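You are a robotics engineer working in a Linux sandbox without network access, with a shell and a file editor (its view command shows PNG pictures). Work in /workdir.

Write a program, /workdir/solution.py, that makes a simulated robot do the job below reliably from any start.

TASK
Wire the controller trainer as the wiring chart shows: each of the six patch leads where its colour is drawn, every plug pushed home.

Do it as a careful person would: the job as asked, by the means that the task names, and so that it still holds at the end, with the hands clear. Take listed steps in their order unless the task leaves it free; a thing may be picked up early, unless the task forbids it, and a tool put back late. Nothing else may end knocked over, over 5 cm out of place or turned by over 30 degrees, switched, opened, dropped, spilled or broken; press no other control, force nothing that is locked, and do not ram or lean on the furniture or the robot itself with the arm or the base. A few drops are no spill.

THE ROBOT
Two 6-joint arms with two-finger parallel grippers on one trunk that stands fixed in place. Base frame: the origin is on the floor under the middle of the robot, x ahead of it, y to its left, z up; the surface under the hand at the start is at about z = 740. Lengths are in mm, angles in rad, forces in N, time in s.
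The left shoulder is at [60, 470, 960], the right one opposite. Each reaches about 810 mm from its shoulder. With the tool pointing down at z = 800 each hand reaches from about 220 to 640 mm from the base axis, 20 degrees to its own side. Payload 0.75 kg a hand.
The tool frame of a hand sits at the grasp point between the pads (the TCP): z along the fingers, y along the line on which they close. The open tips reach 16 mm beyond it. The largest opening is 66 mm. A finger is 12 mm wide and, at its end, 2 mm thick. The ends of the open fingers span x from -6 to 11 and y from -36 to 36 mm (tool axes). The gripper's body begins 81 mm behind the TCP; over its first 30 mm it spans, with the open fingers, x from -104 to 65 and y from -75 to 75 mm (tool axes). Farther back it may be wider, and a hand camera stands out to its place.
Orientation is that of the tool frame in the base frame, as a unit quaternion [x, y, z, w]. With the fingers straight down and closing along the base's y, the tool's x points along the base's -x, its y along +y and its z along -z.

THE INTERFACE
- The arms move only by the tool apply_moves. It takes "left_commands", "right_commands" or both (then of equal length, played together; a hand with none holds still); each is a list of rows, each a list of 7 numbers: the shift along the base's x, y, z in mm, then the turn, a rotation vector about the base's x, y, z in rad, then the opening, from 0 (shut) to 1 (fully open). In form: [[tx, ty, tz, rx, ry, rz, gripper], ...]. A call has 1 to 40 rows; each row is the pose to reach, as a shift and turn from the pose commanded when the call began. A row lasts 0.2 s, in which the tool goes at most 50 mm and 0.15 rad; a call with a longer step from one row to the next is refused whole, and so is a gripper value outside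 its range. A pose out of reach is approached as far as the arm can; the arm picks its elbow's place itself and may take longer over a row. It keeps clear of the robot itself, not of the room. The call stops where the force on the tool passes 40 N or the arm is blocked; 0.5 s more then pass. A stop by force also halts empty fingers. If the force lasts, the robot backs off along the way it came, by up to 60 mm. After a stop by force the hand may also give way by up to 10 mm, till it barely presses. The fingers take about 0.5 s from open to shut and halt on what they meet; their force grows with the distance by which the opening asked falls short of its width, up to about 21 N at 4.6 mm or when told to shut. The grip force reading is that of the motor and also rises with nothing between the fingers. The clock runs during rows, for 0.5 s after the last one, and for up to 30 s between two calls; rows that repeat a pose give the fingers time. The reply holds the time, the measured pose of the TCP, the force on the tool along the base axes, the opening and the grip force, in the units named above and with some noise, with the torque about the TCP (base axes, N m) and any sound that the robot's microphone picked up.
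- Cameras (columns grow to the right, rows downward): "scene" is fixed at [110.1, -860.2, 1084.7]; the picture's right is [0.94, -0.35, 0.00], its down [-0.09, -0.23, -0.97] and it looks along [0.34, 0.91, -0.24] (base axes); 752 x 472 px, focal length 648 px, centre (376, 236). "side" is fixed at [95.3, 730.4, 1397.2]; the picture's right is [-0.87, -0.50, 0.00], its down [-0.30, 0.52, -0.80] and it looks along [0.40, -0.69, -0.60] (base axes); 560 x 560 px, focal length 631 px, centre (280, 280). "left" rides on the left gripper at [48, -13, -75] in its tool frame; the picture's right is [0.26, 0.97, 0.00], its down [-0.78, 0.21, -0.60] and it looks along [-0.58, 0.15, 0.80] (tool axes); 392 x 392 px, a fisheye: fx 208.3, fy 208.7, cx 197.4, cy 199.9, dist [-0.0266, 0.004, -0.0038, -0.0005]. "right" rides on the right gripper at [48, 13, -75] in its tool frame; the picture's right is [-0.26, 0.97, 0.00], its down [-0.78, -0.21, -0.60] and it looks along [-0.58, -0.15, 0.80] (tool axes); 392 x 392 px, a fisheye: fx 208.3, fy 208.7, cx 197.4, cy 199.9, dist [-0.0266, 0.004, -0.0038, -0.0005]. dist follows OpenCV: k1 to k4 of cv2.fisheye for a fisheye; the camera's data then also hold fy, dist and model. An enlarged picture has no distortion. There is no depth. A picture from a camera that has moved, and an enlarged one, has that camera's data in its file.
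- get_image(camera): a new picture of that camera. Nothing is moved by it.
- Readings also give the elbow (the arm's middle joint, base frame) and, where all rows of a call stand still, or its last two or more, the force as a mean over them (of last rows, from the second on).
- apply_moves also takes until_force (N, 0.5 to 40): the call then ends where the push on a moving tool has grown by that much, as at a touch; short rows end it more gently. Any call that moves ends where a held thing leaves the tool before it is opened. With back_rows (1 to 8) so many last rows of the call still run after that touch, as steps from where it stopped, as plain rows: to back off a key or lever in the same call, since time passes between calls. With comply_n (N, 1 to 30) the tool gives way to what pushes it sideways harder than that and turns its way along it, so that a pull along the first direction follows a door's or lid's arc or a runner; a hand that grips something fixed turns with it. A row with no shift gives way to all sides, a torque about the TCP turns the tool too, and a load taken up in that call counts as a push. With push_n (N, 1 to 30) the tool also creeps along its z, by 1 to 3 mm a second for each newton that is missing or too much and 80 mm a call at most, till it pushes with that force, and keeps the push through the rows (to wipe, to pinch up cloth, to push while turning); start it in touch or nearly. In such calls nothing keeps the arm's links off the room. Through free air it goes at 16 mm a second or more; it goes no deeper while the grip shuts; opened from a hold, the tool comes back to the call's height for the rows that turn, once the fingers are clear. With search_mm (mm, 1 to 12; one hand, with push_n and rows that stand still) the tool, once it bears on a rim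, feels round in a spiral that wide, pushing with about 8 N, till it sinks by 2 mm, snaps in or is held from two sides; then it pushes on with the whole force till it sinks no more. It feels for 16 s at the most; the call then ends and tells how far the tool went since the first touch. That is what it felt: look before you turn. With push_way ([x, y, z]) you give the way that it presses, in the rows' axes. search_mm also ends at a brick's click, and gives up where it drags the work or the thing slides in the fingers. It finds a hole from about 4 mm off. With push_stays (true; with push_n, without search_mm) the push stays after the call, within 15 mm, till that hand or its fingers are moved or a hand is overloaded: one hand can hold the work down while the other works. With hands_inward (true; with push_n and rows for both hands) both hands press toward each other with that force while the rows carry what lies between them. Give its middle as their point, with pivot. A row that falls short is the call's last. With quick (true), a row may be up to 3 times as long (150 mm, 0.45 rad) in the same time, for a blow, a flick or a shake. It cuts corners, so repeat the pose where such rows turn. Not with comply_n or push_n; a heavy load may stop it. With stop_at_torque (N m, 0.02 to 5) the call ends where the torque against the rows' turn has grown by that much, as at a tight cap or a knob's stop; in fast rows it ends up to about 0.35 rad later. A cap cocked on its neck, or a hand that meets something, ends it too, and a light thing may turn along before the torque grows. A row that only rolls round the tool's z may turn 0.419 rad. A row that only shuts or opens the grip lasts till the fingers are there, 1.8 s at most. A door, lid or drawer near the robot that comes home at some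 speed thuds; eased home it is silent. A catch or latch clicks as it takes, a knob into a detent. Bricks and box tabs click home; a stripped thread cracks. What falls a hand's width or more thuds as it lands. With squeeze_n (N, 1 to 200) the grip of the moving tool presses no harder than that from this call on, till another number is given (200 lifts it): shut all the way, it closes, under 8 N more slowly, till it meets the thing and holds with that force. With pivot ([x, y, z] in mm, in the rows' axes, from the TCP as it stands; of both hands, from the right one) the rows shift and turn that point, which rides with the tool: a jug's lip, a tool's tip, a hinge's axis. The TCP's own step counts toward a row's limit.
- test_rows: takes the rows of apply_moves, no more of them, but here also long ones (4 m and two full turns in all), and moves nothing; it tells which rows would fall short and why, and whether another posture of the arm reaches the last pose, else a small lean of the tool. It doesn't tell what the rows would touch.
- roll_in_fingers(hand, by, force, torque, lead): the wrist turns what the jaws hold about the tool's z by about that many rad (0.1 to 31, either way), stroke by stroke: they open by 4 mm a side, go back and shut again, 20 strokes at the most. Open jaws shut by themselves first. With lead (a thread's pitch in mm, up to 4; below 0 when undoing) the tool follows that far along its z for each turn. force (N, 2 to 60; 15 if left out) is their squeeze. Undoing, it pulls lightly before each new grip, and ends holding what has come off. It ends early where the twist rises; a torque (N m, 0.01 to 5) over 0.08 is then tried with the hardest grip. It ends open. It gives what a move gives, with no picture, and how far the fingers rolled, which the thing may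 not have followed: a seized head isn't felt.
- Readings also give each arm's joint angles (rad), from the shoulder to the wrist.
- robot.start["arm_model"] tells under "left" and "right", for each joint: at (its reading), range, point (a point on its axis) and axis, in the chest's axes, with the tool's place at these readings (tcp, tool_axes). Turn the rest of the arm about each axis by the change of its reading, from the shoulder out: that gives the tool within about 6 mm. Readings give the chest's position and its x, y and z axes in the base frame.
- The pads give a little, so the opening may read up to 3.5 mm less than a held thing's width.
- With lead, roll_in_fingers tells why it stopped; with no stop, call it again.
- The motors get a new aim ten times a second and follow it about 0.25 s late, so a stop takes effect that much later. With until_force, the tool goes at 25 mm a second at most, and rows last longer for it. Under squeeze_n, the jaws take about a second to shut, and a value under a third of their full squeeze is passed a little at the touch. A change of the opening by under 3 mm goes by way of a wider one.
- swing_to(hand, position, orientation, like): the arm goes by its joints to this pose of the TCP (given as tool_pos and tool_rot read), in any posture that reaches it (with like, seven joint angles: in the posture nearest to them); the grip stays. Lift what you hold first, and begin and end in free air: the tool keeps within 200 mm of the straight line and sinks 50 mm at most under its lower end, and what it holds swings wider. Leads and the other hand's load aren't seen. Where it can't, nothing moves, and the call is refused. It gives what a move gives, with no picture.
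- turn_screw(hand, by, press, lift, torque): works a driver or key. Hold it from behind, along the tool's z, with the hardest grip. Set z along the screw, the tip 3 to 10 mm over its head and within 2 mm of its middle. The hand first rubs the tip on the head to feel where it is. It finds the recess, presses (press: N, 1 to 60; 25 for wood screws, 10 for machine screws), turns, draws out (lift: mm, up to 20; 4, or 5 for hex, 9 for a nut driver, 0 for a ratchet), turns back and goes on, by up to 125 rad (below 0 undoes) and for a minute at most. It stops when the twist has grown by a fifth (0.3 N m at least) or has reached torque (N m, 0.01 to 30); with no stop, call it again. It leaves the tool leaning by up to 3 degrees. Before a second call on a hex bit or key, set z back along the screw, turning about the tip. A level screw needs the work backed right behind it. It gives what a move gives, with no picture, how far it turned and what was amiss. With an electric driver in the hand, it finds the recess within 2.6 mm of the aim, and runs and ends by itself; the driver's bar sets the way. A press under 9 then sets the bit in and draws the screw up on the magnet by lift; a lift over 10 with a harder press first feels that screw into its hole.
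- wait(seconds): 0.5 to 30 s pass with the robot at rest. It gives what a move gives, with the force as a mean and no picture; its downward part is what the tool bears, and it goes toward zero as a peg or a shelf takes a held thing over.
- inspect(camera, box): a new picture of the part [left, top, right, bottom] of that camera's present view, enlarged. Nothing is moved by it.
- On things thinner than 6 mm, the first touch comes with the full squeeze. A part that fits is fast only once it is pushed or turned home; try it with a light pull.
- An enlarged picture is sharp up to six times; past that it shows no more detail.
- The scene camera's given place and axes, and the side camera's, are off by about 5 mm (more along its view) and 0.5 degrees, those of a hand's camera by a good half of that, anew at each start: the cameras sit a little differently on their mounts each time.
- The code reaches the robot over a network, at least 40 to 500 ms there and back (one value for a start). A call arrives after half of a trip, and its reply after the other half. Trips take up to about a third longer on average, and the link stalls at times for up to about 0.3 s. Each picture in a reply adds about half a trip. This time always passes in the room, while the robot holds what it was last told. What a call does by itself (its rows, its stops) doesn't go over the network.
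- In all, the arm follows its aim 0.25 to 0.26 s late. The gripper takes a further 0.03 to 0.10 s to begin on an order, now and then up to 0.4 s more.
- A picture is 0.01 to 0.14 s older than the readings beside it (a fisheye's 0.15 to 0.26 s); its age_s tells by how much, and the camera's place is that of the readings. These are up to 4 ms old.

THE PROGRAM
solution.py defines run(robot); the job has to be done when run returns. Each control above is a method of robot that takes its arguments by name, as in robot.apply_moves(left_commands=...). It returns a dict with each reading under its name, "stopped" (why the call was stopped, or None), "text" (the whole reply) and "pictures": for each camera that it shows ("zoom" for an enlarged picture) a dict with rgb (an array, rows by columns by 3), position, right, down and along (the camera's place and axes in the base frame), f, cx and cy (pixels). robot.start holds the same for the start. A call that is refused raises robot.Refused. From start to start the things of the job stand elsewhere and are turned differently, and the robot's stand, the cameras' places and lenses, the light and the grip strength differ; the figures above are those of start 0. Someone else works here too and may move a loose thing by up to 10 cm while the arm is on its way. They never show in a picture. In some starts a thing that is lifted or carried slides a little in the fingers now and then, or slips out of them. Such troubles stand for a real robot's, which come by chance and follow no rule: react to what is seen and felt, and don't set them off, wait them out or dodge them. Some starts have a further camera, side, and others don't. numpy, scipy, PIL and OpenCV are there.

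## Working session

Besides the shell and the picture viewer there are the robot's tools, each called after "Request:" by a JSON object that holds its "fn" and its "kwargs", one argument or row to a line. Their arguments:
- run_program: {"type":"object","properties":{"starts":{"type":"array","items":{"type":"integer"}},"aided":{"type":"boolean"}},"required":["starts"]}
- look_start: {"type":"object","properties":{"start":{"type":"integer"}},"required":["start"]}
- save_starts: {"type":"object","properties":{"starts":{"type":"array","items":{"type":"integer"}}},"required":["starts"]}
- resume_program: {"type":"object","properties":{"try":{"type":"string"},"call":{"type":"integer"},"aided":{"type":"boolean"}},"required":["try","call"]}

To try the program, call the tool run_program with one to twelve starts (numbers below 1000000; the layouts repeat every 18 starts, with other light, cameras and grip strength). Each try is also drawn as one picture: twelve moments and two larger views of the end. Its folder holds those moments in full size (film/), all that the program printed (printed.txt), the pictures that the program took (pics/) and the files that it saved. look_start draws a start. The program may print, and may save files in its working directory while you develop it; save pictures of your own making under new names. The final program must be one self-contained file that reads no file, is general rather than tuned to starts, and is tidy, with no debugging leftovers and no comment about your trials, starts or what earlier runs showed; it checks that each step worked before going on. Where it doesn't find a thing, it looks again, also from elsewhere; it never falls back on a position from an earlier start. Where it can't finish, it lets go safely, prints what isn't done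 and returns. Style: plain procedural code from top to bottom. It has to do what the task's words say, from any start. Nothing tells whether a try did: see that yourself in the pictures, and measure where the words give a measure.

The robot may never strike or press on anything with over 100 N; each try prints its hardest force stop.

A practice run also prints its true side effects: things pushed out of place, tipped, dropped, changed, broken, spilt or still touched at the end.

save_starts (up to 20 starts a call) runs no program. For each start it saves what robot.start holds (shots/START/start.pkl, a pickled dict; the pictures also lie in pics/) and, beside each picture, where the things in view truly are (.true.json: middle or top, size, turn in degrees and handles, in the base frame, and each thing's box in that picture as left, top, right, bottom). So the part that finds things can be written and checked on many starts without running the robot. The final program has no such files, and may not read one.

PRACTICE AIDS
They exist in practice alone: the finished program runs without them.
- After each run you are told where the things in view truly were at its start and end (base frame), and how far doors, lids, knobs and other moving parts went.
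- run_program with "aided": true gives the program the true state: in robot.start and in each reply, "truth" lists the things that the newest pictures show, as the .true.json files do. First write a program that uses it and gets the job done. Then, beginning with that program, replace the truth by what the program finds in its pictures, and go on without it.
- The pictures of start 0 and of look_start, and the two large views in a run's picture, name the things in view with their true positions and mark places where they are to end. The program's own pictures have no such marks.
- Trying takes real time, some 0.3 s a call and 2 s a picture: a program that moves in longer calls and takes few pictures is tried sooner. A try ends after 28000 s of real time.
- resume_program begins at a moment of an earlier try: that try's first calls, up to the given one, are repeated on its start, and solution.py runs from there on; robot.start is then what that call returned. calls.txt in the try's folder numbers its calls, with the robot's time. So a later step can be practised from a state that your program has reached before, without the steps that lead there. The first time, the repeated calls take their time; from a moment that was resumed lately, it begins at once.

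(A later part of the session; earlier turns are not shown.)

```bash
cd /workdir/dev; cat p1.py; cat wrapper.py rec.py; cat build_logged.py
```

```text
"""Wires the controller trainer with six patch leads, as its wiring chart shows."""
import functools
import itertools
from typing import NamedTuple

import cv2
import numpy as np
from scipy.optimize import least_squares, linear_sum_assignment
from scipy.spatial import KDTree
from scipy.spatial.transform import Rotation

UP = np.array([0.0, 0.0, 1.0])
FLAT = np.array([1.0, 1.0, 0.0])
SIDE = {"left": 1, "right": -1}
OTHER = {"left": "right", "right": "left"}
OPENING = 66.0

JOINT_LOW = np.array([-1.9, -1.7, 0.45, -2.95, 0.2, -2.95])
JOINT_HIGH = np.array([1.9, 1.17, 3.0, 2.95, 2.13, 2.95])
FRICTION = np.array([0.002, 0.019, 0.005, 0.002, 0.002, 0.002])  # usual lag of each joint behind its aim
STIFFNESS = np.array([250, 215, 480, 63, 250, 10])  # N m for each rad that a joint is held off its aim
UPPER_ARM, ELBOW_BEND, FOREARM, HAND_LENGTH = 305.85, 0.196, 300.0, 199.7
FINGER = ((-3, 9, 2.5, 16), (-9, 14, 7, -2), (-14, 18, 12, -18), (-19, 23, 17, -35), (-28, 31, 21, -58),
          (-22, 22, 21, -75))  # sections: least x, greatest x, thickness, z
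TIPS = 20  # so many of the hand's points lie on the ends of the fingers

TABLE_Z, TRAINER_HEIGHT = 740.0, 50.0
TRAINER_MIDDLE, TRAINER_HALF = np.array([6.5, 0, -25]), np.array([94.5, 134, 25])
FIELD = 430  # how far to each side the table is free for work
RING = 9.0
# Sockets in the panel's frame: the far row from left to right, then the near row.
SOCKETS = np.array([[x, (2.5 - column) * 42, 0] for x in (46.0, -46.0) for column in range(6)])
CHART_SCALE, CHART_LEAN = 1.03, np.radians(60)
CHART_MIDDLE, CHART_HALF = np.array([-14, 0, -10]), np.array([158, 218, 14])  # the sheet, from its drawing

PLUG = np.array([(0, 0.7), (2, 1.6), (13.99, 1.6), (14, 5.2), (15, 6.05), (44, 6.05), (47, 3.8), (57, 2.6)])  # radius by length
PIN = 14  # how deep a plug's tip is in the panel when it is home
WOOD = (0.14, -0.24, 2.4)  # tints of the table
# The leads against the wood: red less green, blue less green, least and greatest lightness.
COLOURS = {"red": (0.75, 0.13, -0.6, 0.3), "blue": (-0.52, 0.72, -0.6, 0.3), "yellow": (0.05, -0.82, -0.5, 0.4),
           "black": (-0.11, 0.15, -2, -0.3), "white": (-0.12, 0.15, 0.08, 2), "green": (-0.78, -0.23, -0.6, 0.3)}
PAD, GRIP_AT = np.array([0.4, 0, 11]), 35  # where the pads grip: in the tool frame, and from the plug's tip
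READY_ANGLE = np.radians(51)  # between the fingers and the pin
READY_ANGLES = READY_ANGLE + np.radians([-15, -10, -5, 0, 5, 11])
GRASP_GAP, RELEASE_GAP = 26.0, 23.0
SWEEP = 18  # how far beside its socket a plug is set down, to shove a cable out of its way
SLACK = 235  # how far from its seated plug a lead's other end can lie undisturbed
TRAIL = 290  # how far a loose plug trails behind the carried end of its lead
FAR_OUT = 565  # how far ahead a plug must lie for the other end of its lead to stay on the table
LANE = -145  # where a lead is drawn past the trainer's front, in the panel's frame
DETOURS = ((0, 0), (0, -60), (50, 0), (0, 60), (0, -120), (50, 60), (110, 0), (-40, 0), (110, -80), (110, 80), (-80, 0),
           (-80, 60), (180, 0))  # of a path: upward, and away from the robot
STEP = 1.5  # mm for each pixel of a top view
TIME_LIMIT = 2300

state = {}
#DEBUG
def log(*a, **k):
    if state.get('logger'): state['logger'](*a, **k)
#END


# ---------------------------------------------------------------- geometry

def length(v):
    return np.sqrt(np.square(v).sum(-1))


def unit(v):
    return np.asarray(v, float) / (length(v)[..., None] + 1e-12)


def turn(vector):
    return cv2.Rodrigues(np.array(vector, float))[0]


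def turn_of(matrix):
    return Rotation.from_matrix(matrix).as_rotvec()


def turn_onto(a, b):
    """The least turn that takes direction a to direction b."""
    normal = np.cross(a, b)
    return turn(unit(normal) * np.arctan2(length(normal), a @ b))


def about_z(a):
    c, s = np.cos(a), np.sin(a)
    return np.array([[c, -s, 0], [s, c, 0], [0, 0, 1]])


def about_y(a):
    c, s = np.cos(a), np.sin(a)
    return np.array([[c, 0, s], [0, 1, 0], [-s, 0, c]])


def wrap(a):
    return (a + np.pi) % (2 * np.pi) - np.pi


def heading(v):
    return np.arctan2(v[1], v[0])


def box_distance(points, half):
    outside = np.abs(points) - half
    return length(np.maximum(outside, 0)) + np.minimum(outside.max(-1), 0)


# ---------------------------------------------------------------- the arms

def shoulder(hand):
    return np.array([60.0, 470.0 * SIDE[hand], 960.0])


def arm_links(hand, q):
    """Elbow, wrist and tool axes at these joint angles."""
    s = -SIDE[hand]
    waist = about_z(s * q[0])
    elbow = shoulder(hand) + UPPER_ARM * (waist @ about_y(q[1] + ELBOW_BEND))[:, 2]
    forearm = waist @ about_y(q[1] + q[2])
    axes = forearm @ about_z(s * q[3]) @ about_y(q[4]) @ about_z(s * q[5])
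    return elbow, elbow + FOREARM * forearm[:, 2], axes


def forward(hand, q):
    _, wrist, axes = arm_links(hand, q)
    return wrist + HAND_LENGTH * axes[:, 2], axes


def arm_angles(hand, point, lever):
    """The angles of waist, shoulder and elbow that bring the end of a lever on the forearm to a point, or near it."""
    d, link = point - shoulder(hand), np.hypot(lever[0], lever[2])
    out = np.sqrt(max(d[0] ** 2 + d[1] ** 2 - lever[1] ** 2, 1))
    span = np.clip(np.hypot(out, d[2]), abs(UPPER_ARM - link) + 50, UPPER_ARM + link - 0.1)
    lift = np.arccos((UPPER_ARM ** 2 + span ** 2 - link ** 2) / (2 * UPPER_ARM * span))
    bend = np.arccos((UPPER_ARM ** 2 + link ** 2 - span ** 2) / (2 * UPPER_ARM * link))
    return np.array([SIDE[hand] * (np.arctan2(lever[1], out) - heading(d)), np.arctan2(out, d[2]) - lift - ELBOW_BEND,
                     np.pi - bend + ELBOW_BEND - np.arctan2(lever[0], lever[2])])


def inverse(hand, place, axes, like=None):
    """Joint angles for a tool pose, or as near as the arm reaches: with the wrist bent forward, or nearest to like."""
    s = -SIDE[hand]
    q = arm_angles(hand, place - HAND_LENGTH * axes[:, 2], FOREARM * UP)
    m = (about_z(s * q[0]) @ about_y(q[1] + q[2])).T @ axes
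    wrist = np.array([s * np.arctan2(m[1, 2], m[0, 2]), np.arccos(np.clip(m[2, 2], -1, 1)),
                      s * np.arctan2(m[2, 1], -m[2, 0])])
    if like is not None:
        options = [like[3:] + wrap(w - like[3:]) for w in (wrist, wrist * [1, -1, 1] + [np.pi, 0, np.pi])]
        wrist = min(options, key=lambda w: np.abs(w - like[3:]).sum())
    return np.r_[q, wrist]


def with_wrist(hand, place, wrist):
    """Joint angles that bring the tool to a place, or near it, with the wrist's three joints as given."""
    lever = FOREARM * UP + HAND_LENGTH * (about_z(-SIDE[hand] * wrist[0]) @ about_y(wrist[1]))[:, 2]
    return np.r_[np.clip(arm_angles(hand, place, lever), JOINT_LOW[:3], JOINT_HIGH[:3]), wrist]


def joint_room(q):
    """How far these joint angles stay inside the range in which the arm works well."""
    bent_back = q[4] * np.sin(min(np.pi - abs(q[3]), np.pi / 2))  # distance from where the forearm's roll ends
    return min(np.minimum(q - JOINT_LOW, JOINT_HIGH - q).min(), bent_back - 0.13)


def read_pose(hand):
    reading = state["reading"]
    return np.array(reading[hand + "_tool_pos"]), Rotation.from_quat(reading[hand + "_tool_rot"]).as_matrix()


def read_joints(hand):
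    return inverse(hand, *read_pose(hand), np.delete(state["reading"][hand + "_joint angles"], 2))


def joints(hand):
    """The joint angles as they truly are, by the calibration."""
    return read_joints(hand) + state["offsets"][hand][:6]


def pose(hand):
    return forward(hand, joints(hand))


def width(hand):
    return state["reading"][hand + "_gripper_width"]


# ---------------------------------------------------------------- keeping clear

@functools.cache
def hand_points(hand, gap):
    """Points on the outside of the hand, in its tool frame, from the fingertips back."""
    sections = np.vstack([np.linspace(a, b, 4, endpoint=False) for a, b in zip(FINGER, FINGER[1:])])
    fingers = [(x, side * (gap / 2 + thick), z) for x0, x1, thick, z in sections for x in (x0, x1) for side in (1, -1)]
    rail = [(x, y, z) for x, z in ((-23, -77), (0, -77), (20, -77), (-23, -110), (20, -110)) for y in range(-75, 76, 15)]
    bracket = [(x, y, z) for x, z in ((-103, -93), (-118, -123), (-85, -102), (-66, -112), (-40, -105)) for y in (-21, 0, 21)]
    lens = [(x, y - 13 * SIDE[hand], z) for x, z in ((63, -83), (56, -70), (40, -75), (54, -95)) for y in (-13, 0, 13)]
    wrist = itertools.product((-35, 35), (-35, 35), (-140, -200))
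    return np.array([*fingers, *rail, *bracket, *lens, *wrist], float)


def free_space(points):
    """Distance of points from the trainer, its seated plugs, the chart and the robot's own stand."""
    middle, axes = state["panel"]
    local = (points - middle) @ axes
    plugs = box_distance(local - SOCKETS[list(state["seated"]), None], [0, 0, 48]) - 6
    shoulders = [length((points - shoulder(hand)) * FLAT) - 100 + np.clip(points[:, 2] - 1000, 0, 50) for hand in SIDE]
    middle, axes, half = state["chart"]
    return np.min([box_distance(local - TRAINER_MIDDLE, TRAINER_HALF), *plugs, box_distance((points - middle) @ axes, half),
                   box_distance(points - [-25, 0, 735], [200, 900, 100]), *shoulders], axis=0)


def socket_place(socket):
    middle, axes = state["panel"]
    return middle + axes @ SOCKETS[socket]


def table_z():
    return state["panel"][0][2] - TRAINER_HEIGHT


def arm_points(hand, q, gap):
    """Points on the hand and along the forearm at these joint angles."""
    elbow, wrist, axes = arm_links(hand, q)
    return wrist + (hand_points(hand, gap) + HAND_LENGTH * UP) @ axes.T, np.linspace(wrist, elbow, 8)[:4]


def clearance(hand, q, gap, skip=0):
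    """How far the arm stays from everything known. The hand's first points are skipped, twice as many for the table."""
    points, forearm = arm_points(hand, q, gap)
    return min(free_space(points[skip:]).min(), points[2 * skip:, 2].min() - table_z(), free_space(forearm).min() - 40)


def among_arches(hand, q, gap):
    """How deep the hand reaches into the room where the cables of seated plugs may arch."""
    middle, axes = state["panel"]
    local = (arm_points(hand, q, gap)[0] - middle) @ axes
    return max([0] + [55 - box_distance(local - SOCKETS[socket], [0, 0, 75]).min() for socket in state["seated"]])


def under_domes(hand, q, gap):
    """How deep the hand reaches into the room where the cable of a wired lead may stand up as a loop."""
    points, seated = arm_points(hand, q, gap)[0], state["seated"]
    return max([0] + [155 - length(points - (socket_place(a) + socket_place(b)) / 2 - 45 * UP).min()
                      for a, b in itertools.combinations(seated, 2) if seated[a] == seated[b]])


def climb(hand, q, level):
    """Joint angles that lead straight up to a level. The tool keeps its lean as far as the wrist allows."""
    (place, axes), path = forward(hand, q), [q]
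    for z in np.linspace(place[2], level, int((level - place[2]) / 20) + 2)[1:] if level > place[2] else []:
        wrist = inverse(hand, place * FLAT + z * UP, axes, path[-1])[3:]
        free = joint_room(np.r_[0, 0, 1, wrist]) > min(0, joint_room(q)) - 0.03
        path.append(with_wrist(hand, place * FLAT + z * UP, wrist if free else path[-1][3:]))
        axes = axes if free else forward(hand, path[-1])[1]
    return path


def plan_path(hand, goal, height, via):
    """Joint angles that lead up to a clear height, across by way of some points, and down to the goal."""
    start, gap = joints(hand), state["gap"][hand]
    needed = min(25, clearance(hand, start, gap) - 2, clearance(hand, goal, gap) - 2)
    brush = max(among_arches(hand, start, gap), among_arches(hand, goal, gap)) + 5
    level = max(height, min(forward(hand, q)[0][2] for q in (start, goal)))
    best = np.inf, None
    for rise, bow in DETOURS:
        up, down = (climb(hand, q, level + rise) for q in (start, goal))
        first, last = forward(hand, up[-1])[0], forward(hand, down[-1])[0]
        points = np.array([first, *(np.add(via, [bow / 3, 0, rise]) if len(via) else [(first + last) / 2 + [bow, 0, 0]]), last])
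        done = np.cumsum(np.r_[0, length(np.diff(points, axis=0)) + 1])[:, None]
        stations = np.c_[points, up[-1][3:] + (down[-1] - up[-1])[3:] * done / done[-1]]
        route = [point for a, b in zip(stations, stations[1:])
                 for point in np.linspace(a, b, int(max(length((b - a)[:3]) / 30, length((b - a)[3:]) / 0.16)) + 2)[1:]]
        across = [with_wrist(hand, point[:3], point[3:]) for point in route[:-1]]
        path = up[1:] + across + down[::-1]
        fault = max(5 * max(0, needed - clearance(hand, q, gap)) + max(0, among_arches(hand, q, gap) - brush) for q in path)
        if gap:
            depths = [under_domes(hand, q, gap) for q in (up[-1], down[-1], *across)]
            fault += max(0, max(depths) - max(depths[:2]) - 10)
        best = min(best, (fault + abs(rise) / 20, path), key=lambda option: option[0])
        if not fault:
            break
    if best[0] > 10: state['note'].append(f'joint path {best[0]:.0f}' + str([(forward(hand, q)[0].round().astype(int).tolist(), round(clearance(hand, q, gap)), round(clearance(hand, q, gap, 0) - free_space(arm_points(hand, q, gap)[1]).min() + 40), round(among_arches(hand, q, gap))) for q in [max(best[1], key=lambda q: 5 * max(0, needed - clearance(hand, q, gap)) + max(0, among_arches(hand, q, gap) - brush))]]).replace(' ', ''))#DBG
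    return np.array(best[1])


# ---------------------------------------------------------------- moving

def send(hand, aims, base=None, **options):
    """Plays tool poses, counted from the last aim or else from the pose that is read; tells whether all of them ran."""
    base = base or read_pose(hand)
    for first in range(0, len(aims), 40):
        part = aims[first:first + 40]
        rows = [np.r_[place - base[0], turn_of(axes @ base[1].T), state["gap"][hand] / OPENING].tolist()
                for place, axes in part]
        state["reading"] = state["robot"].apply_moves(**{hand + "_commands": rows}, **options)
        state["heard"] += state["reading"].get("heard", "")
        if state["reading"]["stopped"]:
            state["stirred"] |= not options
            return False
        base = part[-1]
    return True


def follow(hand, path, **options):
    """Runs through joint angles. Each joint is led by its friction, and let off at the end."""
    path = np.vstack([joints(hand), path]) - state["offsets"][hand][:6]
    led = path[1:] + state["friction"][hand] * np.clip(np.diff(path, axis=0) / 0.0005, -1, 1)
    corners = [path[0], *led, led[-1], led[-1], led[-1], path[-1]]
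    aims = []
    for a, b in zip(corners, corners[1:]):
        for steps in itertools.count(1):
            poses = [forward(hand, q) for q in np.linspace(a, b, steps + 1)]
            if all(length(p[0] - n[0]) < 45 and length(turn_of(p[1] @ n[1].T)) < 0.145 for p, n in zip(poses, poses[1:])):
                break
        aims += poses[1:]
    state["heard"] = ""
    send(hand, aims, **options)
    if "pop" in state["heard"]:
        state["loosened"] |= set(state["seated"])


def feel_friction(hand):
    """Rocks the shoulder in free air. After each reversal it falls short by twice the friction not yet allowed for."""
    lost = []
    for way in (-1, 1, -1, 1, -1, 1):
        goal = joints(hand) + [0, 0.03 * way, 0, 0, 0, 0]
        follow(hand, [goal])
        lost.append(way * (goal - joints(hand))[1])
    state["friction"][hand][1] += np.clip(np.mean(lost[2:]) / 2, -0.009, 0.009)
    log('friction', hand, 1000 * np.array(lost), 1000 * state["friction"][hand])


def glide(hand, place, axes=None, step=15.0, **options):
    """Moves the tool along a straight line; tells by how much it falls short."""
    p0, a0 = pose(hand)
    swing = np.zeros(3) if axes is None else turn_of(axes @ a0.T)
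    path = [joints(hand)]
    for t in np.linspace(0, 1, int(length(place - p0) / step) + 2)[1:]:
        path.append(inverse(hand, p0 + t * (place - p0), turn(t * swing) @ a0, path[-1]))
    follow(hand, path[1:], **options)
    return length(pose(hand)[0] - place)


def press(hand, forces):
    """Pushes straight down with the pads, or pulls up, with one force after the other till a plug snaps in or comes out.

    The joints are soft, so each is aimed beyond its place by as much as its share of the load asks.
    """
    start, last = read_joints(hand), read_pose(hand)
    place, axes = last
    nudged = [forward(hand, start + step) for step in np.eye(6) / 1000]
    torques = np.array([(place + axes @ PAD - p - a @ PAD)[2] for p, a in nudged])
    state["heard"] = ""
    for force in (*forces, 0):
        if not force or "snap" not in state["heard"] and read_pose(hand)[0][2] < place[2] + PIN:
            q = inverse(hand, place * FLAT + read_pose(hand)[0] * UP, axes, start)
            aim = q + force * torques / STIFFNESS + state["friction"][hand] * np.clip(5 * force * torques, -1, 1)
            steps = np.linspace(inverse(hand, *last, start), aim, 3)[[1, 2, 2]]
            last = forward(hand, aim) if send(hand, [forward(hand, step) for step in steps], last) else read_pose(hand)
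            state['note'].append((force, (read_pose(hand)[0] - place).round(1).tolist()))#DBG


def travel(hand, goal, height, via=()):
    """Takes the arm through free air to these joint angles; tells whether it got there."""
    for attempt in range(3):
        follow(hand, plan_path(hand, goal, height, () if attempt else via))
        (place, axes), (wanted, wanted_axes) = pose(hand), forward(hand, goal)
        if length(place - wanted) < 30 and length(turn_of(axes @ wanted_axes.T)) < 0.15:
            return True
    return False


def set_gap(hand, gap):
    state["gap"][hand] = gap
    send(hand, [read_pose(hand)] * 2)


def park(hand):
    """Takes a hand out of the way, high up before its own shoulder."""
    goal = inverse(hand, shoulder(hand) + [270, -20 * SIDE[hand], 60], about_y(np.pi))
    if length(pose(hand)[0] - forward(hand, goal)[0]) > 40:
        travel(hand, goal, table_z() + 220)


# ---------------------------------------------------------------- pictures

def mount(hand, shift):
    """Place and axes (as columns: right, down, along) of a hand's camera in its tool frame."""
    swing = about_z(np.radians(-15 * SIDE[hand]))
    return swing @ [50.0, 0, -75] + shift, swing @ about_y(-0.6435) @ about_z(np.pi / 2)


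def camera_pose(hand, read, offsets):
    place, axes = forward(hand, read + offsets[:6])
    eye, camera = mount(hand, offsets[6:])
    return place + axes @ eye, axes @ camera


def look(hand, points):
    """An enlarged picture from the hand's camera that just takes in these points."""
    place, axes = camera_pose(hand, read_joints(hand), state["offsets"][hand])
    centre, focus, size = state["lens"][hand]
    d = unit((points - place) @ axes)
    pixels = centre + focus * np.minimum(np.arccos(d[:, 2:]), 0.75) * unit(d[:, :2])
    half = np.clip(np.ptp(pixels, axis=0).max() / 2, size / 12, size / 3.6)
    middle = np.clip((pixels.min(0) + pixels.max(0)) / 2, half + size / 9, size - half - size / 9)
    picture = state["robot"].inspect(camera=hand, box=[int(v) for v in np.r_[middle - half, middle + half]])
    picture = picture["pictures"]["zoom"]
    return dict(hand=hand, read=read_joints(hand), gap=width(hand), place=place, axes=axes, rgb=picture["rgb"],
                f=picture["f"], centre=np.array([picture["cx"], picture["cy"]]))


def around(point, radius):
    """Points on a level circle."""
    angles = np.arange(8) * np.pi / 4
    return point + radius * np.c_[np.cos(angles), np.sin(angles), 0 * angles]


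def view_poses(hand, target, distance, slants=(0, 0.25, 0.5, 0.75), high=0.22):
    """Joint angles from which the hand's camera looks down on a point, so high in its picture; the handiest first."""
    eye, camera = mount(hand, 0)
    sight = camera @ unit([0, -high, 1])
    away = unit((target - shoulder(hand)) * FLAT)
    now, options = joints(hand), []
    for slant, spin in itertools.product(slants, np.arange(16) * np.pi / 8):
        line = np.sin(slant) * away - np.cos(slant) * UP
        axes = turn(line * spin) @ turn_onto(sight, line)
        q = inverse(hand, target - distance * line - axes @ eye, axes)
        if joint_room(q) > 0.1 and clearance(hand, q, OPENING) > 60 and under_domes(hand, q, OPENING) < 5:
            options.append((8 * slant + np.abs(q - now) @ [1, 1, 1, 0.5, 0.5, 0.5], q))
    return [q for _, q in sorted(options, key=lambda option: option[0])]


def project(view, points):
    p = (points - view["place"]) @ view["axes"]
    return view["centre"] + view["f"] * p[..., :2] / np.maximum(p[..., 2:], 1e-3)


def rays(view, pixels):
    flat = (pixels - view["centre"]) / view["f"]
    return unit(np.concatenate([flat, np.ones_like(flat[..., :1])], -1) @ view["axes"].T)


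def sample(image, pixels):
    """Image values at a two-dimensional array of pixel places."""
    p = np.clip(pixels - 0.5, -5, 5000).astype(np.float32)
    return cv2.remap(image, p[..., 0], p[..., 1], cv2.INTER_LINEAR)
import sys, pickle, os, time, glob, traceback; sys.path.insert(0,'/workdir/dev')
import p6
from rec import Rec, restore
def run(robot):
    robot=Rec(robot)
    try: p6.run(robot); robot.shot('end')
    except Exception: p6.log(traceback.format_exc()); print(traceback.format_exc()[-300:])
    finally: print(len(p6.state['seated']),round(robot.t),round(time.process_time())); robot.save()
import pickle, numpy as np, cv2, os, time
np.set_printoptions(precision=1,suppress=True,linewidth=250)
class Rec:
    def __init__(s,robot): s.r=robot; s.start=robot.start; s.Refused=robot.Refused; s.log=[]; s.truth=robot.start.get('truth'); s.n=0; s.k=0; s.t=0; s.cams={c:dict({k:x for k,x in v.items() if k!='rgb'},size=v['rgb'].shape[:2]) for c,v in robot.start.get('pictures',{}).items() if c in('scene','side')}
    def __getattr__(s,name):
        def f(**kw):
            r=getattr(s.r,name)(**kw); s.n+=1; s.t=r.get('time_s',s.t)
            s.log.append((name,kw,{k:v for k,v in r.items() if k!='pictures'}))
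            if r.get('truth'): s.truth=r['truth']
            if r.get('stopped'): s.logger('STOPPED',r['stopped'])
            return r
        return f
    def logger(s,*a,view=None,plug=None,panel=None):
        import p3
        tag=''
        if view is not None:
            s.k+=1; tag=f' #{s.k}'; os.makedirs('dbg',exist_ok=True)
            pickle.dump((view,plug,panel),open(f'dbg/{s.k:03d}.pkl','wb'))
        for n in p3.state['note']: a=a+('NOTE',n)
        p3.state['note'].clear()
        with open('log.txt','a') as f: print(f'[{s.n} {s.t:.0f}s{tag}]',*a,file=f)
    def height(s,socket):
        import p5
        p=p5.socket_place(socket); T=[t for t in s.truth or [] if t['name']==p5.state['seated'][socket]+' plug' and p5.length(np.array(t['centre'])-p-[0,0,15])<25]
        return round((sum(T[0]['foot_top_z'])+T[0]['centre'][2]-776-833-805)/3,1)+.01 if T else None
    def snap(s,name):
        import p3
        p3.state['cams']=s.cams
        pickle.dump({k:v for k,v in p3.state.items() if k not in('robot','reading','logger','views','sightings','failed','picks')},open(f'state_{s.n}.pkl','wb')); s.logger('=====',name)
    def shot(s,label):
        import p3
        m=p3.state['panel'][0]; ims=[]
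        for cam in ('scene','side'):
            c=s.cams.get(cam)
            if not c: continue
            d=m+[-20,0,10]-np.array(c['position']); z=d@c['along']; u,v=c['cx']+c['f']*(d@c['right'])/z,c['cy']+c['f']*(d@c['down'])/z; h=c['f']*250/z
            H,W=c['size']; box=[max(0,int(u-h)),max(0,int(v-h*.7)),min(W,int(u+h)),min(H,int(v+h*.7))]
            im=s.inspect(camera=cam,box=box)['pictures']['zoom']['rgb'][...,::-1]; os.makedirs('dbg',exist_ok=True); cv2.imwrite(f'dbg/shot_{s.n:04d}_{cam}_{label}.jpg',im)
    def save(s): pickle.dump(({k:v for k,v in s.start.items() if k!='pictures'},s.log),open('calls.pkl','wb'))
def restore(robot):
    """when resumed: load the state saved at the same robot time in an earlier run of this start"""
    import p3,glob
    t=robot.start.get('time_s',99)
    if t<1: return False
    start=os.getcwd().split('_start')[1]; want=open('/workdir/dev/resume.txt').read().split()
    f=[f'/workdir/runs/{w.split(":")[0]}/state_{w.split(":")[1]}.pkl' for w in want if w.split(':')[0].endswith('_start'+start)][0]
    p3.state.update(pickle.load(open(f,'rb'))); robot.n=int(f.split('state_')[1][:-4]); robot.t=t
    import json
    cams={c:json.load(open(g)) for c in ('left','right','scene','side') for g in glob.glob(os.path.dirname(f)+f'/pics/000_{c}.json')}
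    if 'left' not in p3.state['lens']: p3.state['lens']={h:([cams[h]['cx'],cams[h]['cy']],cams[h]['f'],392) for h in ('left','right')}
    if 'cams' in p3.state: robot.cams=p3.state['cams']
    else: robot.cams={c:dict(v,size=(472,752) if c=='scene' else (560,560)) for c,v in cams.items() if c in('scene','side')}; p3.state['cams']=robot.cams
    p3.state['reading']=robot.wait(seconds=0.5)
    return True
import re
text=open('/workdir/dev/p1.py').read()
for k in range(2,7): text+=open(f'/workdir/dev/p{k}.py').read().split('#CUT\n',1)[1]
for a,b in (("state['robot'].shot(f'{colour}{k}'); state['robot'].wait(seconds=0.5); ",""),("state['robot'].wait(seconds=0.5); ",""),
            (", view=look(hand, around(sighted_place(socket), 45)))",")"),("def run(robot):","def run_job(robot):")):
    assert text.count(a)==1,a; text=text.replace(a,b)
text=re.sub(r'^TIME_LIMIT = \d+','TIME_LIMIT = 3200',text,flags=re.M)
rec=open('rec.py').read().split('def restore')[0]
rec=re.sub(r'^ +import p[35]\n','',rec,flags=re.M).replace('p3.','').replace('p5.','')
text+='\n\n'+rec+'''
def run(robot):
    import traceback
    robot=Rec(robot)
    try: run_job(robot); robot.shot('end')
    except Exception: log(traceback.format_exc()); print(traceback.format_exc()[-300:])
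    finally: print(len(state['seated']),round(robot.t),round(time.process_time())); robot.save()
'''
open('logged.py','w').write(text)
```

```bash
cd /workdir/dev; cat p5.py; cat build.py ed.py
```

```text
from p4 import *
#CUT


# ---------------------------------------------------------------- finding loose plugs

def body(plug):
    """The middle of a plug, which is given by its tip and the direction of its pin."""
    return plug[0] - 30 * plug[1]


def tail(plug):
    return plug[0] - 57 * plug[1]


def over_trainer(points, margin):
    middle, axes = state["panel"]
    return (np.abs((points - middle) @ axes - TRAINER_MIDDLE) < TRAINER_HALF + margin)[..., :2].all(-1)


def rest_level(points):
    """The height of a plug's axis when it lies at a place, on the table or on the trainer."""
    return table_z() + 6.05 + TRAINER_HEIGHT * over_trainer(points, -3)


def likely_plugs(view, colour, middle, radius):
    """Candidates for loose plugs of a colour about a point, on the table and on the trainer."""
    found = []
    for level in {rest_level(point) for point in [*around(middle, radius), *around(middle, radius / 2), middle]}:
        found += [(score, (tip, pin)) for score, tip, pin in spot_plugs(view, colour, middle * FLAT + level * UP, radius)
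                  if score > 0.4 and rest_level(tip - 30 * pin) == level]
    return sorted(found, key=lambda candidate: -candidate[0])


def at_rest(plug, eye):
    """Slides a plug along the line of sight till it bears on what is under it, unless it clearly hangs in the air."""
    tip, pin = plug
    points, sight = tip - PLUG[:, :1] * pin, body(plug) - eye
    gap = (points[:, 2] - PLUG[:, 1] * length(pin * FLAT) - rest_level(points) + 6.05).min()
    return (tip - sight * gap / sight[2] if gap < 0.04 * length(sight) else tip), pin


def confirm_plug(hand, colour, plug, known=False):
    """Takes a close picture of a loose plug and fits its outline; gives its exact pose, or None if it is not one."""
    view = look(hand, around(body(plug), 45))
    eye = view["place"]
    firm = 0.002 * length(body(plug) - eye), 0.1
    options = [fit_plug(view, *plug, firm=firm) if known else (0, *plug)]
    spotted = [other for _, other in likely_plugs(view, colour, body(plug), 60)
               if length(np.cross(body(other) - body(plug), unit(body(plug) - eye))) < 22]
    guesses = (1, 0, 0), (1, 0.25, 0), (1, 0.5, 0), (1, 0, 9), (1, 0, -9), (1, 0.8, 0), (1, 1.1, 0), (-1, 0, 0), (-1, 0.7, 0)
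    for other, (way, lean, slide) in itertools.product(spotted[:2], guesses):
        if max(option[0] for option in options) < 0.9:
            pin = turn(unit(np.cross(way * other[1], body(other) - eye)) * lean) @ (way * other[1])
            share, tip, pin = fit_plug(view, *at_rest((body(other) + (30 + slide) * pin, pin), eye), firm=firm)
            options.append((share - 0.1 * abs(pin[2]), tip, pin))
    share, *plug = max(options, key=lambda option: option[0])
    rested = at_rest(plug, eye)
    if share > 0.65:
        note_cables(view, body(rested), 40)
    log('confirm', colour, round(share, 2), body(rested), np.degrees(heading(plug[1])).round(), 'pitch', np.degrees(-np.arcsin(plug[1][2])).round(), 'slid', (rested[0]-plug[0])[2].round(1), view=view, plug=plug)
    return rested if share > 0.65 else None


def view_spot(spot, radius, earlier=()):
    """Looks down on a place with the nearer hand that can; gives the picture, or None.

    The hand turns the other way than for earlier pictures nearby, so that its fingers hide another part.
    """
    rights = np.reshape([view["axes"][:, 0] for view in earlier if length(view["spot"] - spot) < 100], (-1, 3))
    for hand in sorted(SIDE, key=lambda hand: length(spot - shoulder(hand)) + 0.3 * length(spot - pose(hand)[0])):
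        options = next(filter(None, (view_poses(hand, spot, distance, high=0.33) for distance in (300, 360, 420))), None)
        if options:
            make_room(hand, spot)
            alike = [np.maximum(rights @ camera_pose(hand, q, np.zeros(9))[1][:, 0], -0.3).sum() for q in options]
            if travel(hand, options[np.argmin(np.round(alike, 1))], table_z() + 180):
                view = dict(look(hand, around(spot, radius)), spot=spot)
                note_cables(view, spot, radius)
                return view
    return None


def make_room(hand, spot):
    """Parks the other hand unless it is well away from this one's work."""
    other = pose(OTHER[hand])[0]
    if SIDE[hand] * (min(spot, pose(hand)[0], key=lambda point: SIDE[hand] * point[1])[1] - other[1]) < 450:
        park(OTHER[hand])


def search_spots():
    """Places that together cover the table round the trainer."""
    middle = state["panel"][0] * FLAT + UP * (table_z() + 6)
    return [middle + [x, y, 0] for x, y in ((-60, 230), (70, 260), (70, 410), (-70, 410), (-150, 0), (-60, -230),
                                            (70, -260), (70, -410), (-70, -410), (60, 0), (-170, 180), (-170, -180))]


def find_plugs(colour, count):
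    """So many loose plugs of a colour: sought where they were last seen, then everywhere, each place from two sides."""
    found, views = [], []
    hints = [body(plug) for plug in state["loose"].get(colour, [])]
    between = [np.mean(hints, axis=0)] if len(hints) > 1 and length(hints[0] - hints[1]) < 130 else []
    elsewhere = sorted(search_spots(), key=lambda spot: min([length(spot - hint) for hint in hints], default=0))
    for spot in between + 2 * hints + 2 * elsewhere:
        ends = [*map(body, found), *(socket_place(socket) for socket, other in state["seated"].items() if other == colour)]
        if len(found) == count or not all(15 < length(spot - end) < 500 for end in ends):
            continue
        view = view_spot(spot, 170, views)
        views += [view] if view else []
        for _, plug in likely_plugs(view, colour, spot, 190)[:4] if view else []:
            if len(found) < count and all(length(body(plug) - body(other)) > 11 for other in found):
                plug = confirm_plug(view["hand"], colour, plug)
                if plug and all(length(body(plug) - body(other)) > 9 for other in found):
                    found.append(plug)
    state["loose"][colour] = found
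    return found


def survey():
    """Looks the table over and notes where each lead's plugs seem to lie."""
    seen = {colour: [] for colour in COLOURS}
    for spot in search_spots()[:9]:
        view = view_spot(spot, 190)
        for colour in COLOURS if view else []:
            seen[colour] += likely_plugs(view, colour, spot, 180)
    for colour, candidates in seen.items():
        plugs = []
        for _, plug in sorted(candidates, key=lambda candidate: -candidate[0]):
            in_field = abs(body(plug)[1]) < FIELD + 70 and body(plug)[0] > state["edge"] - 60
            if in_field and all(18 < length(body(plug) - body(other)) < 450 for other in plugs):
                plugs.append(plug)
        state["loose"][colour] = plugs[:2]


def check_trainer(offset):
    """Looks at the trainer again, in case it has shifted, and strikes off plugs whose sockets show empty."""
    for reach, swing in ((30, 0.12), (130, 0.44), (130, 0.88)):
        view = view_spot(state["panel"][0] + offset, 130 + reach)
        offset = -offset
        if not view:
            continue
        middle, axes, shares, alike = locate_panel(view, *state["panel"], reach + 10, swing)
        log('tracked', middle - state['panel'][0], np.degrees(turn_of(axes @ state['panel'][1].T)), shares.sum().round(1), round(alike, 2), view=view, panel=(middle, axes))
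        if alike > 0.38 and shares.sum() > (2 if length(middle - state["panel"][0]) < 15 else 3) and axes[2, 2] > 0.995:
            sight = middle - view["place"]
            state["panel"] = middle + sight * (state["panel"][0] - middle)[2] / sight[2], about_z(heading(axes[:, 0]))
            state["stirred"] = False
            image, mask = flatten(view, middle + 8 * UP, axes, (90, 130), 1)
            for socket, share in socket_shares(tints(image), mask, state["seated"]).items():
                if shares[socket] > 0.88 and share < 0.2:
                    log('doubt', socket, share)
                    del state["seated"][socket]
            return True
    return False


def socket_shares(image, mask, colours):
    """How much the middles of some sockets show the colours given for them, in a flattened picture of the panel."""
    image = image - np.median(image[mask > 0], axis=0) + [*COLOURS["white"][:2], 0]
    middles = [image[int(x) + 88:int(x) + 93, int(y) + 128:int(y) + 133] for x, y, _ in SOCKETS]
    return {socket: share_of(colour, middles[socket] + [0, 0, 0.3 * (colour == "white")]).mean()
            for socket, colour in colours.items()}


# ---------------------------------------------------------------- planning grasps

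class Grasp(NamedTuple):
    angle: float  # from the fingers to the pin
    flip: float  # the turn about the fingers
    roll: float = 0  # about the plug
    skew: float = 0  # by which the closing fingers swing the plug
    shift: float = 0  # by which they push it sideways


def grasp_gap(grasp):
    """Rolled fingers open less, so that the lower one does not keep the other from the plug."""
    return GRASP_GAP - 20 * abs(grasp.roll)


def swung(plug, skew, shift=0):
    """A lying plug after it has swung about the place where it is gripped, and slid sideways."""
    pin = about_z(skew) @ plug[1]
    return plug[0] + GRIP_AT * (pin - plug[1]) + shift * about_z(heading(pin))[:, 1], pin


def grasp_pose(plug, grasp):
    """The tool pose that holds a loose plug; the fingertips go down to what it lies on, unless it stands well up."""
    tip, pin = swung(plug, grasp.skew, grasp.shift)
    axes = (about_z(heading(pin)) @ about_y(-np.arcsin(pin[2])) @ turn([grasp.roll, 0, 0])
            @ about_y(np.pi / 2 + grasp.angle) @ about_z(grasp.flip))
    place = tip - GRIP_AT * pin - axes @ PAD
    return place * FLAT + UP * max(floor_height(plug, axes, grasp_gap(grasp)), place[2] - 5), axes


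def floor_height(plug, axes, gap):
    """The tool's height when the open fingertips touch what a plug lies on."""
    return rest_level(plug[0] - GRIP_AT * plug[1]) - 6.05 - (hand_points("left", gap)[:4] @ axes[2]).min()


def way_out(hand, place, axes, gap):
    """The direction in which the open hand comes to a grasp and leaves it, or None: along the fingers if there is room."""
    points, q = place + hand_points(hand, gap)[TIPS:] @ axes.T, inverse(hand, place, axes)
    needed = min(free_space(points).min(), 12) - 1
    for way in (-axes[:, 2], unit(UP - axes[:, 2]), UP):
        if (way[2] > 0.5 and all(joint_room(inverse(hand, place + back * way, axes, q)) > 0.02 for back in (30, 65))
                and free_space(np.vstack([points + back * way for back in (12, 25, 45, 65)])).min() > needed):
            return way
    return None


def pinches(plug, place, axes):
    """How many of the fingers would sweep a cable in, as they close on a plug that lies on the table."""
    frame = about_z(heading(plug[1]))
    along, across = ((state["cables"][:, :2] - (plug[0] - GRIP_AT * plug[1])[:2]) @ frame[:2, :2]).T
    own = state["cables"][:, 2] == list(COLOURS).index(state["colour"])
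    beside = across[(np.abs(along) < 10) & (np.abs(across) < 16) & (np.abs(across) > np.where(own, 12, 6))]
    tips = hand_points("left", 12)[:4] @ axes.T
    return sum((side * beside > 0).sum() > 4 and place[2] + tips[side * tips @ frame[:, 1] > 0, 2].min(initial=99) < table_z() + 5
               for side in (1, -1))


def grasp_cost(hand, plug, grasp, margin=1.0):
    """How awkward a grasp is; infinite where the arm can't do it."""
    (place, axes), gap = grasp_pose(plug, grasp), grasp_gap(grasp)
    q = inverse(hand, place, axes)
    if joint_room(q) < 0.06 * margin:
        return np.inf
    free = clearance(hand, q, gap, TIPS)
    if free > 0 and not over_trainer(plug[0] - GRIP_AT * plug[1], -3):
        free = min(free, free_space(place + hand_points(hand, gap)[:TIPS] @ axes.T).min() + 3)
    if free < 5 * margin or way_out(hand, place, axes, gap) is None:
        return np.inf
    end_on = abs(unit(place + axes @ mount(hand, 0)[0] - body(plug)) @ plug[1]) > 0.75
    return (bending(grasp) + 4 * max(0, 0.25 - joint_room(q)) + max(0, 20 - free) / 10 + end_on
            + among_arches(hand, q, gap) / 15 + 4 * pinches(plug, place, axes))


def bending(grasp):
    """The cost of a grasp's being other than square."""
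    return 3 * abs(grasp.roll) + 12 * grasp.roll ** 2 + 3 * abs(grasp.skew) + abs(grasp.shift) / 4


def best_grasp(hand, plug, angle, flip, margin=1.0):
    """The best grasp at this angle and turn of the fingers, with its cost. One that has failed here costs more."""
    best = np.inf, None
    near_wall = over_trainer(body(plug), 30)
    grasps = [Grasp(angle, flip, *rest) for rest in itertools.product(
        (0, -0.15, 0.15, -0.3, 0.3), (0, -0.17, 0.17, -0.33, 0.33), (0, -3.5, 3.5, -7, 7) if near_wall else (0,))]
    if joint_room(inverse(hand, *grasp_pose(plug, grasps[0]))) > -0.5:
        for grasp in sorted(grasps, key=bending):
            if bending(grasp) < best[0]:
                best = min(best, (grasp_cost(hand, plug, grasp, margin), grasp), key=lambda option: option[0])
    failures = sum(other == hand and failed.flip == flip and abs(failed.angle - angle) < 0.4 and length(spot - body(plug)) < 20
                   for other, failed, spot in state["failed"])
    return best[0] + 2.5 * failures, best[1]


def upright_pose(held, point, bearing):
    """The tool pose that puts a held plug's tip at a point, pin down, with the fingers pointing along a bearing."""
    axes = turn_onto(held[1], -UP)
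    axes = about_z(bearing - heading(axes[:, 2])) @ axes
    return point - axes @ held[0], axes


def best_bearing(hand, socket, held, margin=1.0, shunned=()):
    """The best direction from which a hand plugs into a socket, with its cost."""
    point, options = socket_place(socket), [(np.inf, 0)]
    taken = np.reshape([socket_place(other) for other in state["seated"]], (-1, 3))
    for bearing in np.arange(-2.4, 2.41, 0.08):
        low, high = (inverse(hand, *upright_pose(held, point + height * UP, bearing)) for height in (-PIN, 70))
        room = min(joint_room(low), joint_room(high))
        if room > 0.05 * margin:
            eye = camera_pose(hand, low, np.r_[np.zeros(6), state["offsets"][hand][6:]])[0]
            free = clearance(hand, low, RELEASE_GAP, TIPS)
            hidden = free_space(np.linspace(eye, point + 20 * UP, 12)[1:-2]).min() < 6
            if free > 4 * margin:
                cables = np.maximum(0, 1 - length((taken - eye) * FLAT) / 120).sum()
                cost = 4 * max(0, 0.35 - room) + max(0, 18 - free) / 5 + hidden + 0.2 * abs(low[3]) + 1.5 * cables
                options.append((cost + sum(max(0, 1 - 3 * abs(bearing - other)) for other in shunned), bearing))
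    return min(options)


def ready_hold(angle):
    """A plug's pose in the tool frame when it is gripped square, at an angle to the fingers."""
    pin = about_y(angle)[:, 2]
    return PAD + GRIP_AT * pin, pin


def socket_costs(socket):
    """For each hand and each angle of the grasp, how awkward it is to plug into a socket."""
    return {(hand, angle): best_bearing(hand, socket, ready_hold(angle))[0] + 4 * abs(angle - READY_ANGLE)
            for hand in SIDE for angle in READY_ANGLES}


def plan_direct(plug, costs):
    """The cost, the hand and the grasp to take a plug straight to the socket whose costs are given."""
    best = np.inf, None, None
    for (hand, angle), socket_cost in sorted(costs.items(), key=lambda item: item[1]):
        if socket_cost < best[0]:
            cost, grasp = best_grasp(hand, plug, angle, np.pi)
            best = min(best, (cost + socket_cost, hand, grasp), key=lambda option: option[0])
    return best


def plan_picks(plug):
    """All ways to pick a plug up: their costs, hands and grasps."""
    for margin in (1, 0.2):
        picks = [(*best_grasp(hand, plug, angle, flip, margin), hand) for hand in SIDE for flip in (0, np.pi)
                 for angle in np.radians([50, 65, 90, 115, 130])]
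        if min(pick[0] for pick in picks) < 8:
            break
    return [(cost, hand, grasp) for cost, grasp, hand in picks if grasp]


def picks_of(plug):
    """The ways to pick a plug up, planned once in each step."""
    key = tuple(plug[0])
    if key not in state["picks"]:
        state["picks"][key] = plan_picks(plug)
    return state["picks"][key]


def staging_places():
    """Plug poses on the table before and beside the trainer."""
    middle, axes = state["panel"]
    spots = [(x, y) for x in (-130, -150, -170) for y in range(-240, 241, 40)]
    spots += [(x, side * y) for x in range(-90, 191, 40) for y in (185, 210, 235, 260) for side in (1, -1)]
    return [(middle + axes @ [x, y, 6.05 - TRAINER_HEIGHT] + 30 * pin, pin)
            for x, y in spots for pin in (about_z(angle)[:, 0] for angle in np.arange(-5, 6) * 0.35)]


def drag_cost(place, partner):
    """How badly a plug that is laid at a place drags its loose partner, draws the cable over the trainer or crowds it."""
    apart = length((tail(place) - tail(partner)) * FLAT)
    return (max(0, apart - 260) / 30 + 3 * over_trainer(np.linspace(tail(place), tail(partner), 12), 5).any()
            + max(0, 90 - length(body(place) - body(partner))) / 15)


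def places_to_plug_from(costs, anchor, partner):
    """Staging places with the cost of plugging in from them. The tail is to stay near the lead's first socket, the anchor."""
    takers = {hand: min((cost, angle) for (other, angle), cost in costs.items() if other == hand and angle > READY_ANGLE - 0.1)
              for hand in SIDE}
    places = []
    for place in staging_places():
        outward = (tail(place) - anchor) * FLAT
        strain = length(outward) - SLACK
        if strain < 25 and not (partner and on_panel(anchor)[1] * on_panel(body(place))[1] < 0):
            sprung = swung(place, 0.25 * np.cross(place[1], unit(outward))[2])
            ready = min([9] + [cost + grasp_cost(hand, sprung, Grasp(angle, np.pi))
                               for hand, (cost, angle) in takers.items() if cost < np.inf])
            places.append((ready + (drag_cost(place, partner) if partner else 0) + max(0, strain + 25) / 15
                           + (1 - place[1] @ unit(outward)) / 3, place))
    return places


def places_to_hand_over(taker):
    """Staging places that both hands may reach, with the cost of one hand's taking a plug from them to its own side."""
    grasps = [Grasp(angle, flip) for angle in np.radians([50, 70, 90, 115]) for flip in (0, np.pi)]
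    return [(min([20] + [grasp_cost(taker, place, grasp) for grasp in grasps]) + 1 - SIDE[taker] * place[1][1], place)
            for place in staging_places() if abs(body(place)[1]) < 230 and SIDE[taker] * place[1][1] > -0.1]


def twist(hand, first, last):
    """How far the hand turns about the vertical on its way from one tool pose to another."""
    path = np.linspace(inverse(hand, *first), inverse(hand, *last), 7)
    return abs(wrap(np.diff([heading(forward(hand, q)[1][:, 1]) for q in path])).sum())


def plan_move(plug, picks, places):
    """The hand, the grasp and the place to lay a plug down, clear of the trainer, the other leads and the table's edge."""
    cables = KDTree(state["cables"][state["cables"][:, 2] != list(COLOURS).index(state["colour"]), :2])
    options = []
    for cost, place in places:
        room = free_space(np.array([place[0], place[0] - 75 * place[1]])).min()
        inland = min(place[0][0], tail(place)[0]) - state["edge"]
        if room > 15 and inland > 0:
            crowd = max(0, 36 - cables.query([place[0][:2], body(place)[:2], tail(place)[:2]], 5)[0][:, -1].min()) / 9
            tried = sum(max(0, 2 - length(place[0] - other[0]) / 30) for other in state["tried"])
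            margins = max(0, 45 - inland) / 25 + max(0, 45 - room) / 20 + max(0, abs(body(place)[1]) - FIELD) / 10
            options.append((cost + crowd + tried + margins + abs(wrap(heading(place[1]) - heading(plug[1]))) / 2, place))
    best = np.inf, None, None, None
    for cost, place in sorted(options, key=lambda option: option[0]):
        for pick_cost, hand, grasp in picks:
            if cost + pick_cost < best[0]:
                total = cost + pick_cost + grasp_cost(hand, place, Grasp(*grasp[:2]))
                if total < best[0]:
                    total += 4 * max(0, twist(hand, grasp_pose(plug, grasp), grasp_pose(place, Grasp(*grasp[:2]))) - 2)
                best = min(best, (total, hand, grasp, place), key=lambda option: option[0])
    return best[1:]


def on_panel(point):
    """A point in the panel's frame."""
    middle, axes = state["panel"]
    return (point - middle) @ axes


def lane_route(start, side, end):
    """Points by which a lead is drawn round the trainer's front toward one side, from a start to so far out."""
    middle, axes = state["panel"]
    corners = [y for y in (-190, 0, 190) if side * on_panel(start)[1] + 40 < y < end - 40]
    return [middle + axes @ [LANE, side * y, 105 - TRAINER_HEIGHT] for y in corners]


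def dragged(partner, route):
    """Where a loose plug is likely to end up when the other end of its lead takes a route."""
    for point in route:
        pull = (point - tail(partner)) * FLAT
        if length(pull) > TRAIL:
            partner = point * FLAT - (TRAIL + 57) * unit(pull) + UP * (table_z() + 6.05), -unit(pull)
    return partner
import re,ast,sys
text=open('/workdir/dev/p1.py').read()
for k in range(2,7): text+=open(f'/workdir/dev/p{k}.py').read().split('#CUT\n',1)[1]
text=re.sub(r'#DEBUG\n.*?#END\n','',text,flags=re.S)
lines=[l for l in text.split('\n') if not l.rstrip().endswith('#DBG') and not l.strip().startswith(('log(',"state['note']"))]
text='\n'.join(lines)
for a,b in ((' views=[], note=[],',''),('.get("pictures", {})','["pictures"]'),('for k in range(14)','for _ in range(14)')):
    assert text.count(a)==1,a; text=text.replace(a,b)
text=re.sub(r'^TIME_LIMIT = \d+','TIME_LIMIT = '+(sys.argv[1] if len(sys.argv)>1 else '4000'),text,flags=re.M)
tree=ast.parse(text)
for f in ast.walk(tree):
    if isinstance(f,ast.FunctionDef):
        st={n.id for n in ast.walk(f) if isinstance(n,ast.Name) and isinstance(n.ctx,ast.Store)}|{a.arg for a in f.args.args}
        ld={n.id for n in ast.walk(f) if isinstance(n,ast.Name) and isinstance(n.ctx,ast.Load)}
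        if st-ld-{'_'}: print('unused in',f.name,st-ld-{'_'})
for k,l in enumerate(text.split('\n')):
    if "'" in re.sub(r'#.*|""".*|".*?"','',l) and not l.strip().endswith('.') : print('quote',k+1,l[:100])
    if len(l)>130: print('long',k+1,len(l),l.strip()[:70])
open('/workdir/dev/final.py','w').write(text); print(len(text.split('\n')),'lines')
class F:
    def __init__(s,f): s.f=f; s.s=open(f).read()
    def rep(s,a,b,n=1):
        assert s.s.count(a)==n,(s.s.count(a),a); s.s=s.s.replace(a,b)
    def between(s,a,b,new):
        i=s.s.index(a); j=s.s.index(b,i+1) if b else len(s.s); s.s=s.s[:i]+new+s.s[j:]
    def save(s): open(s.f,'w').write(s.s)
```

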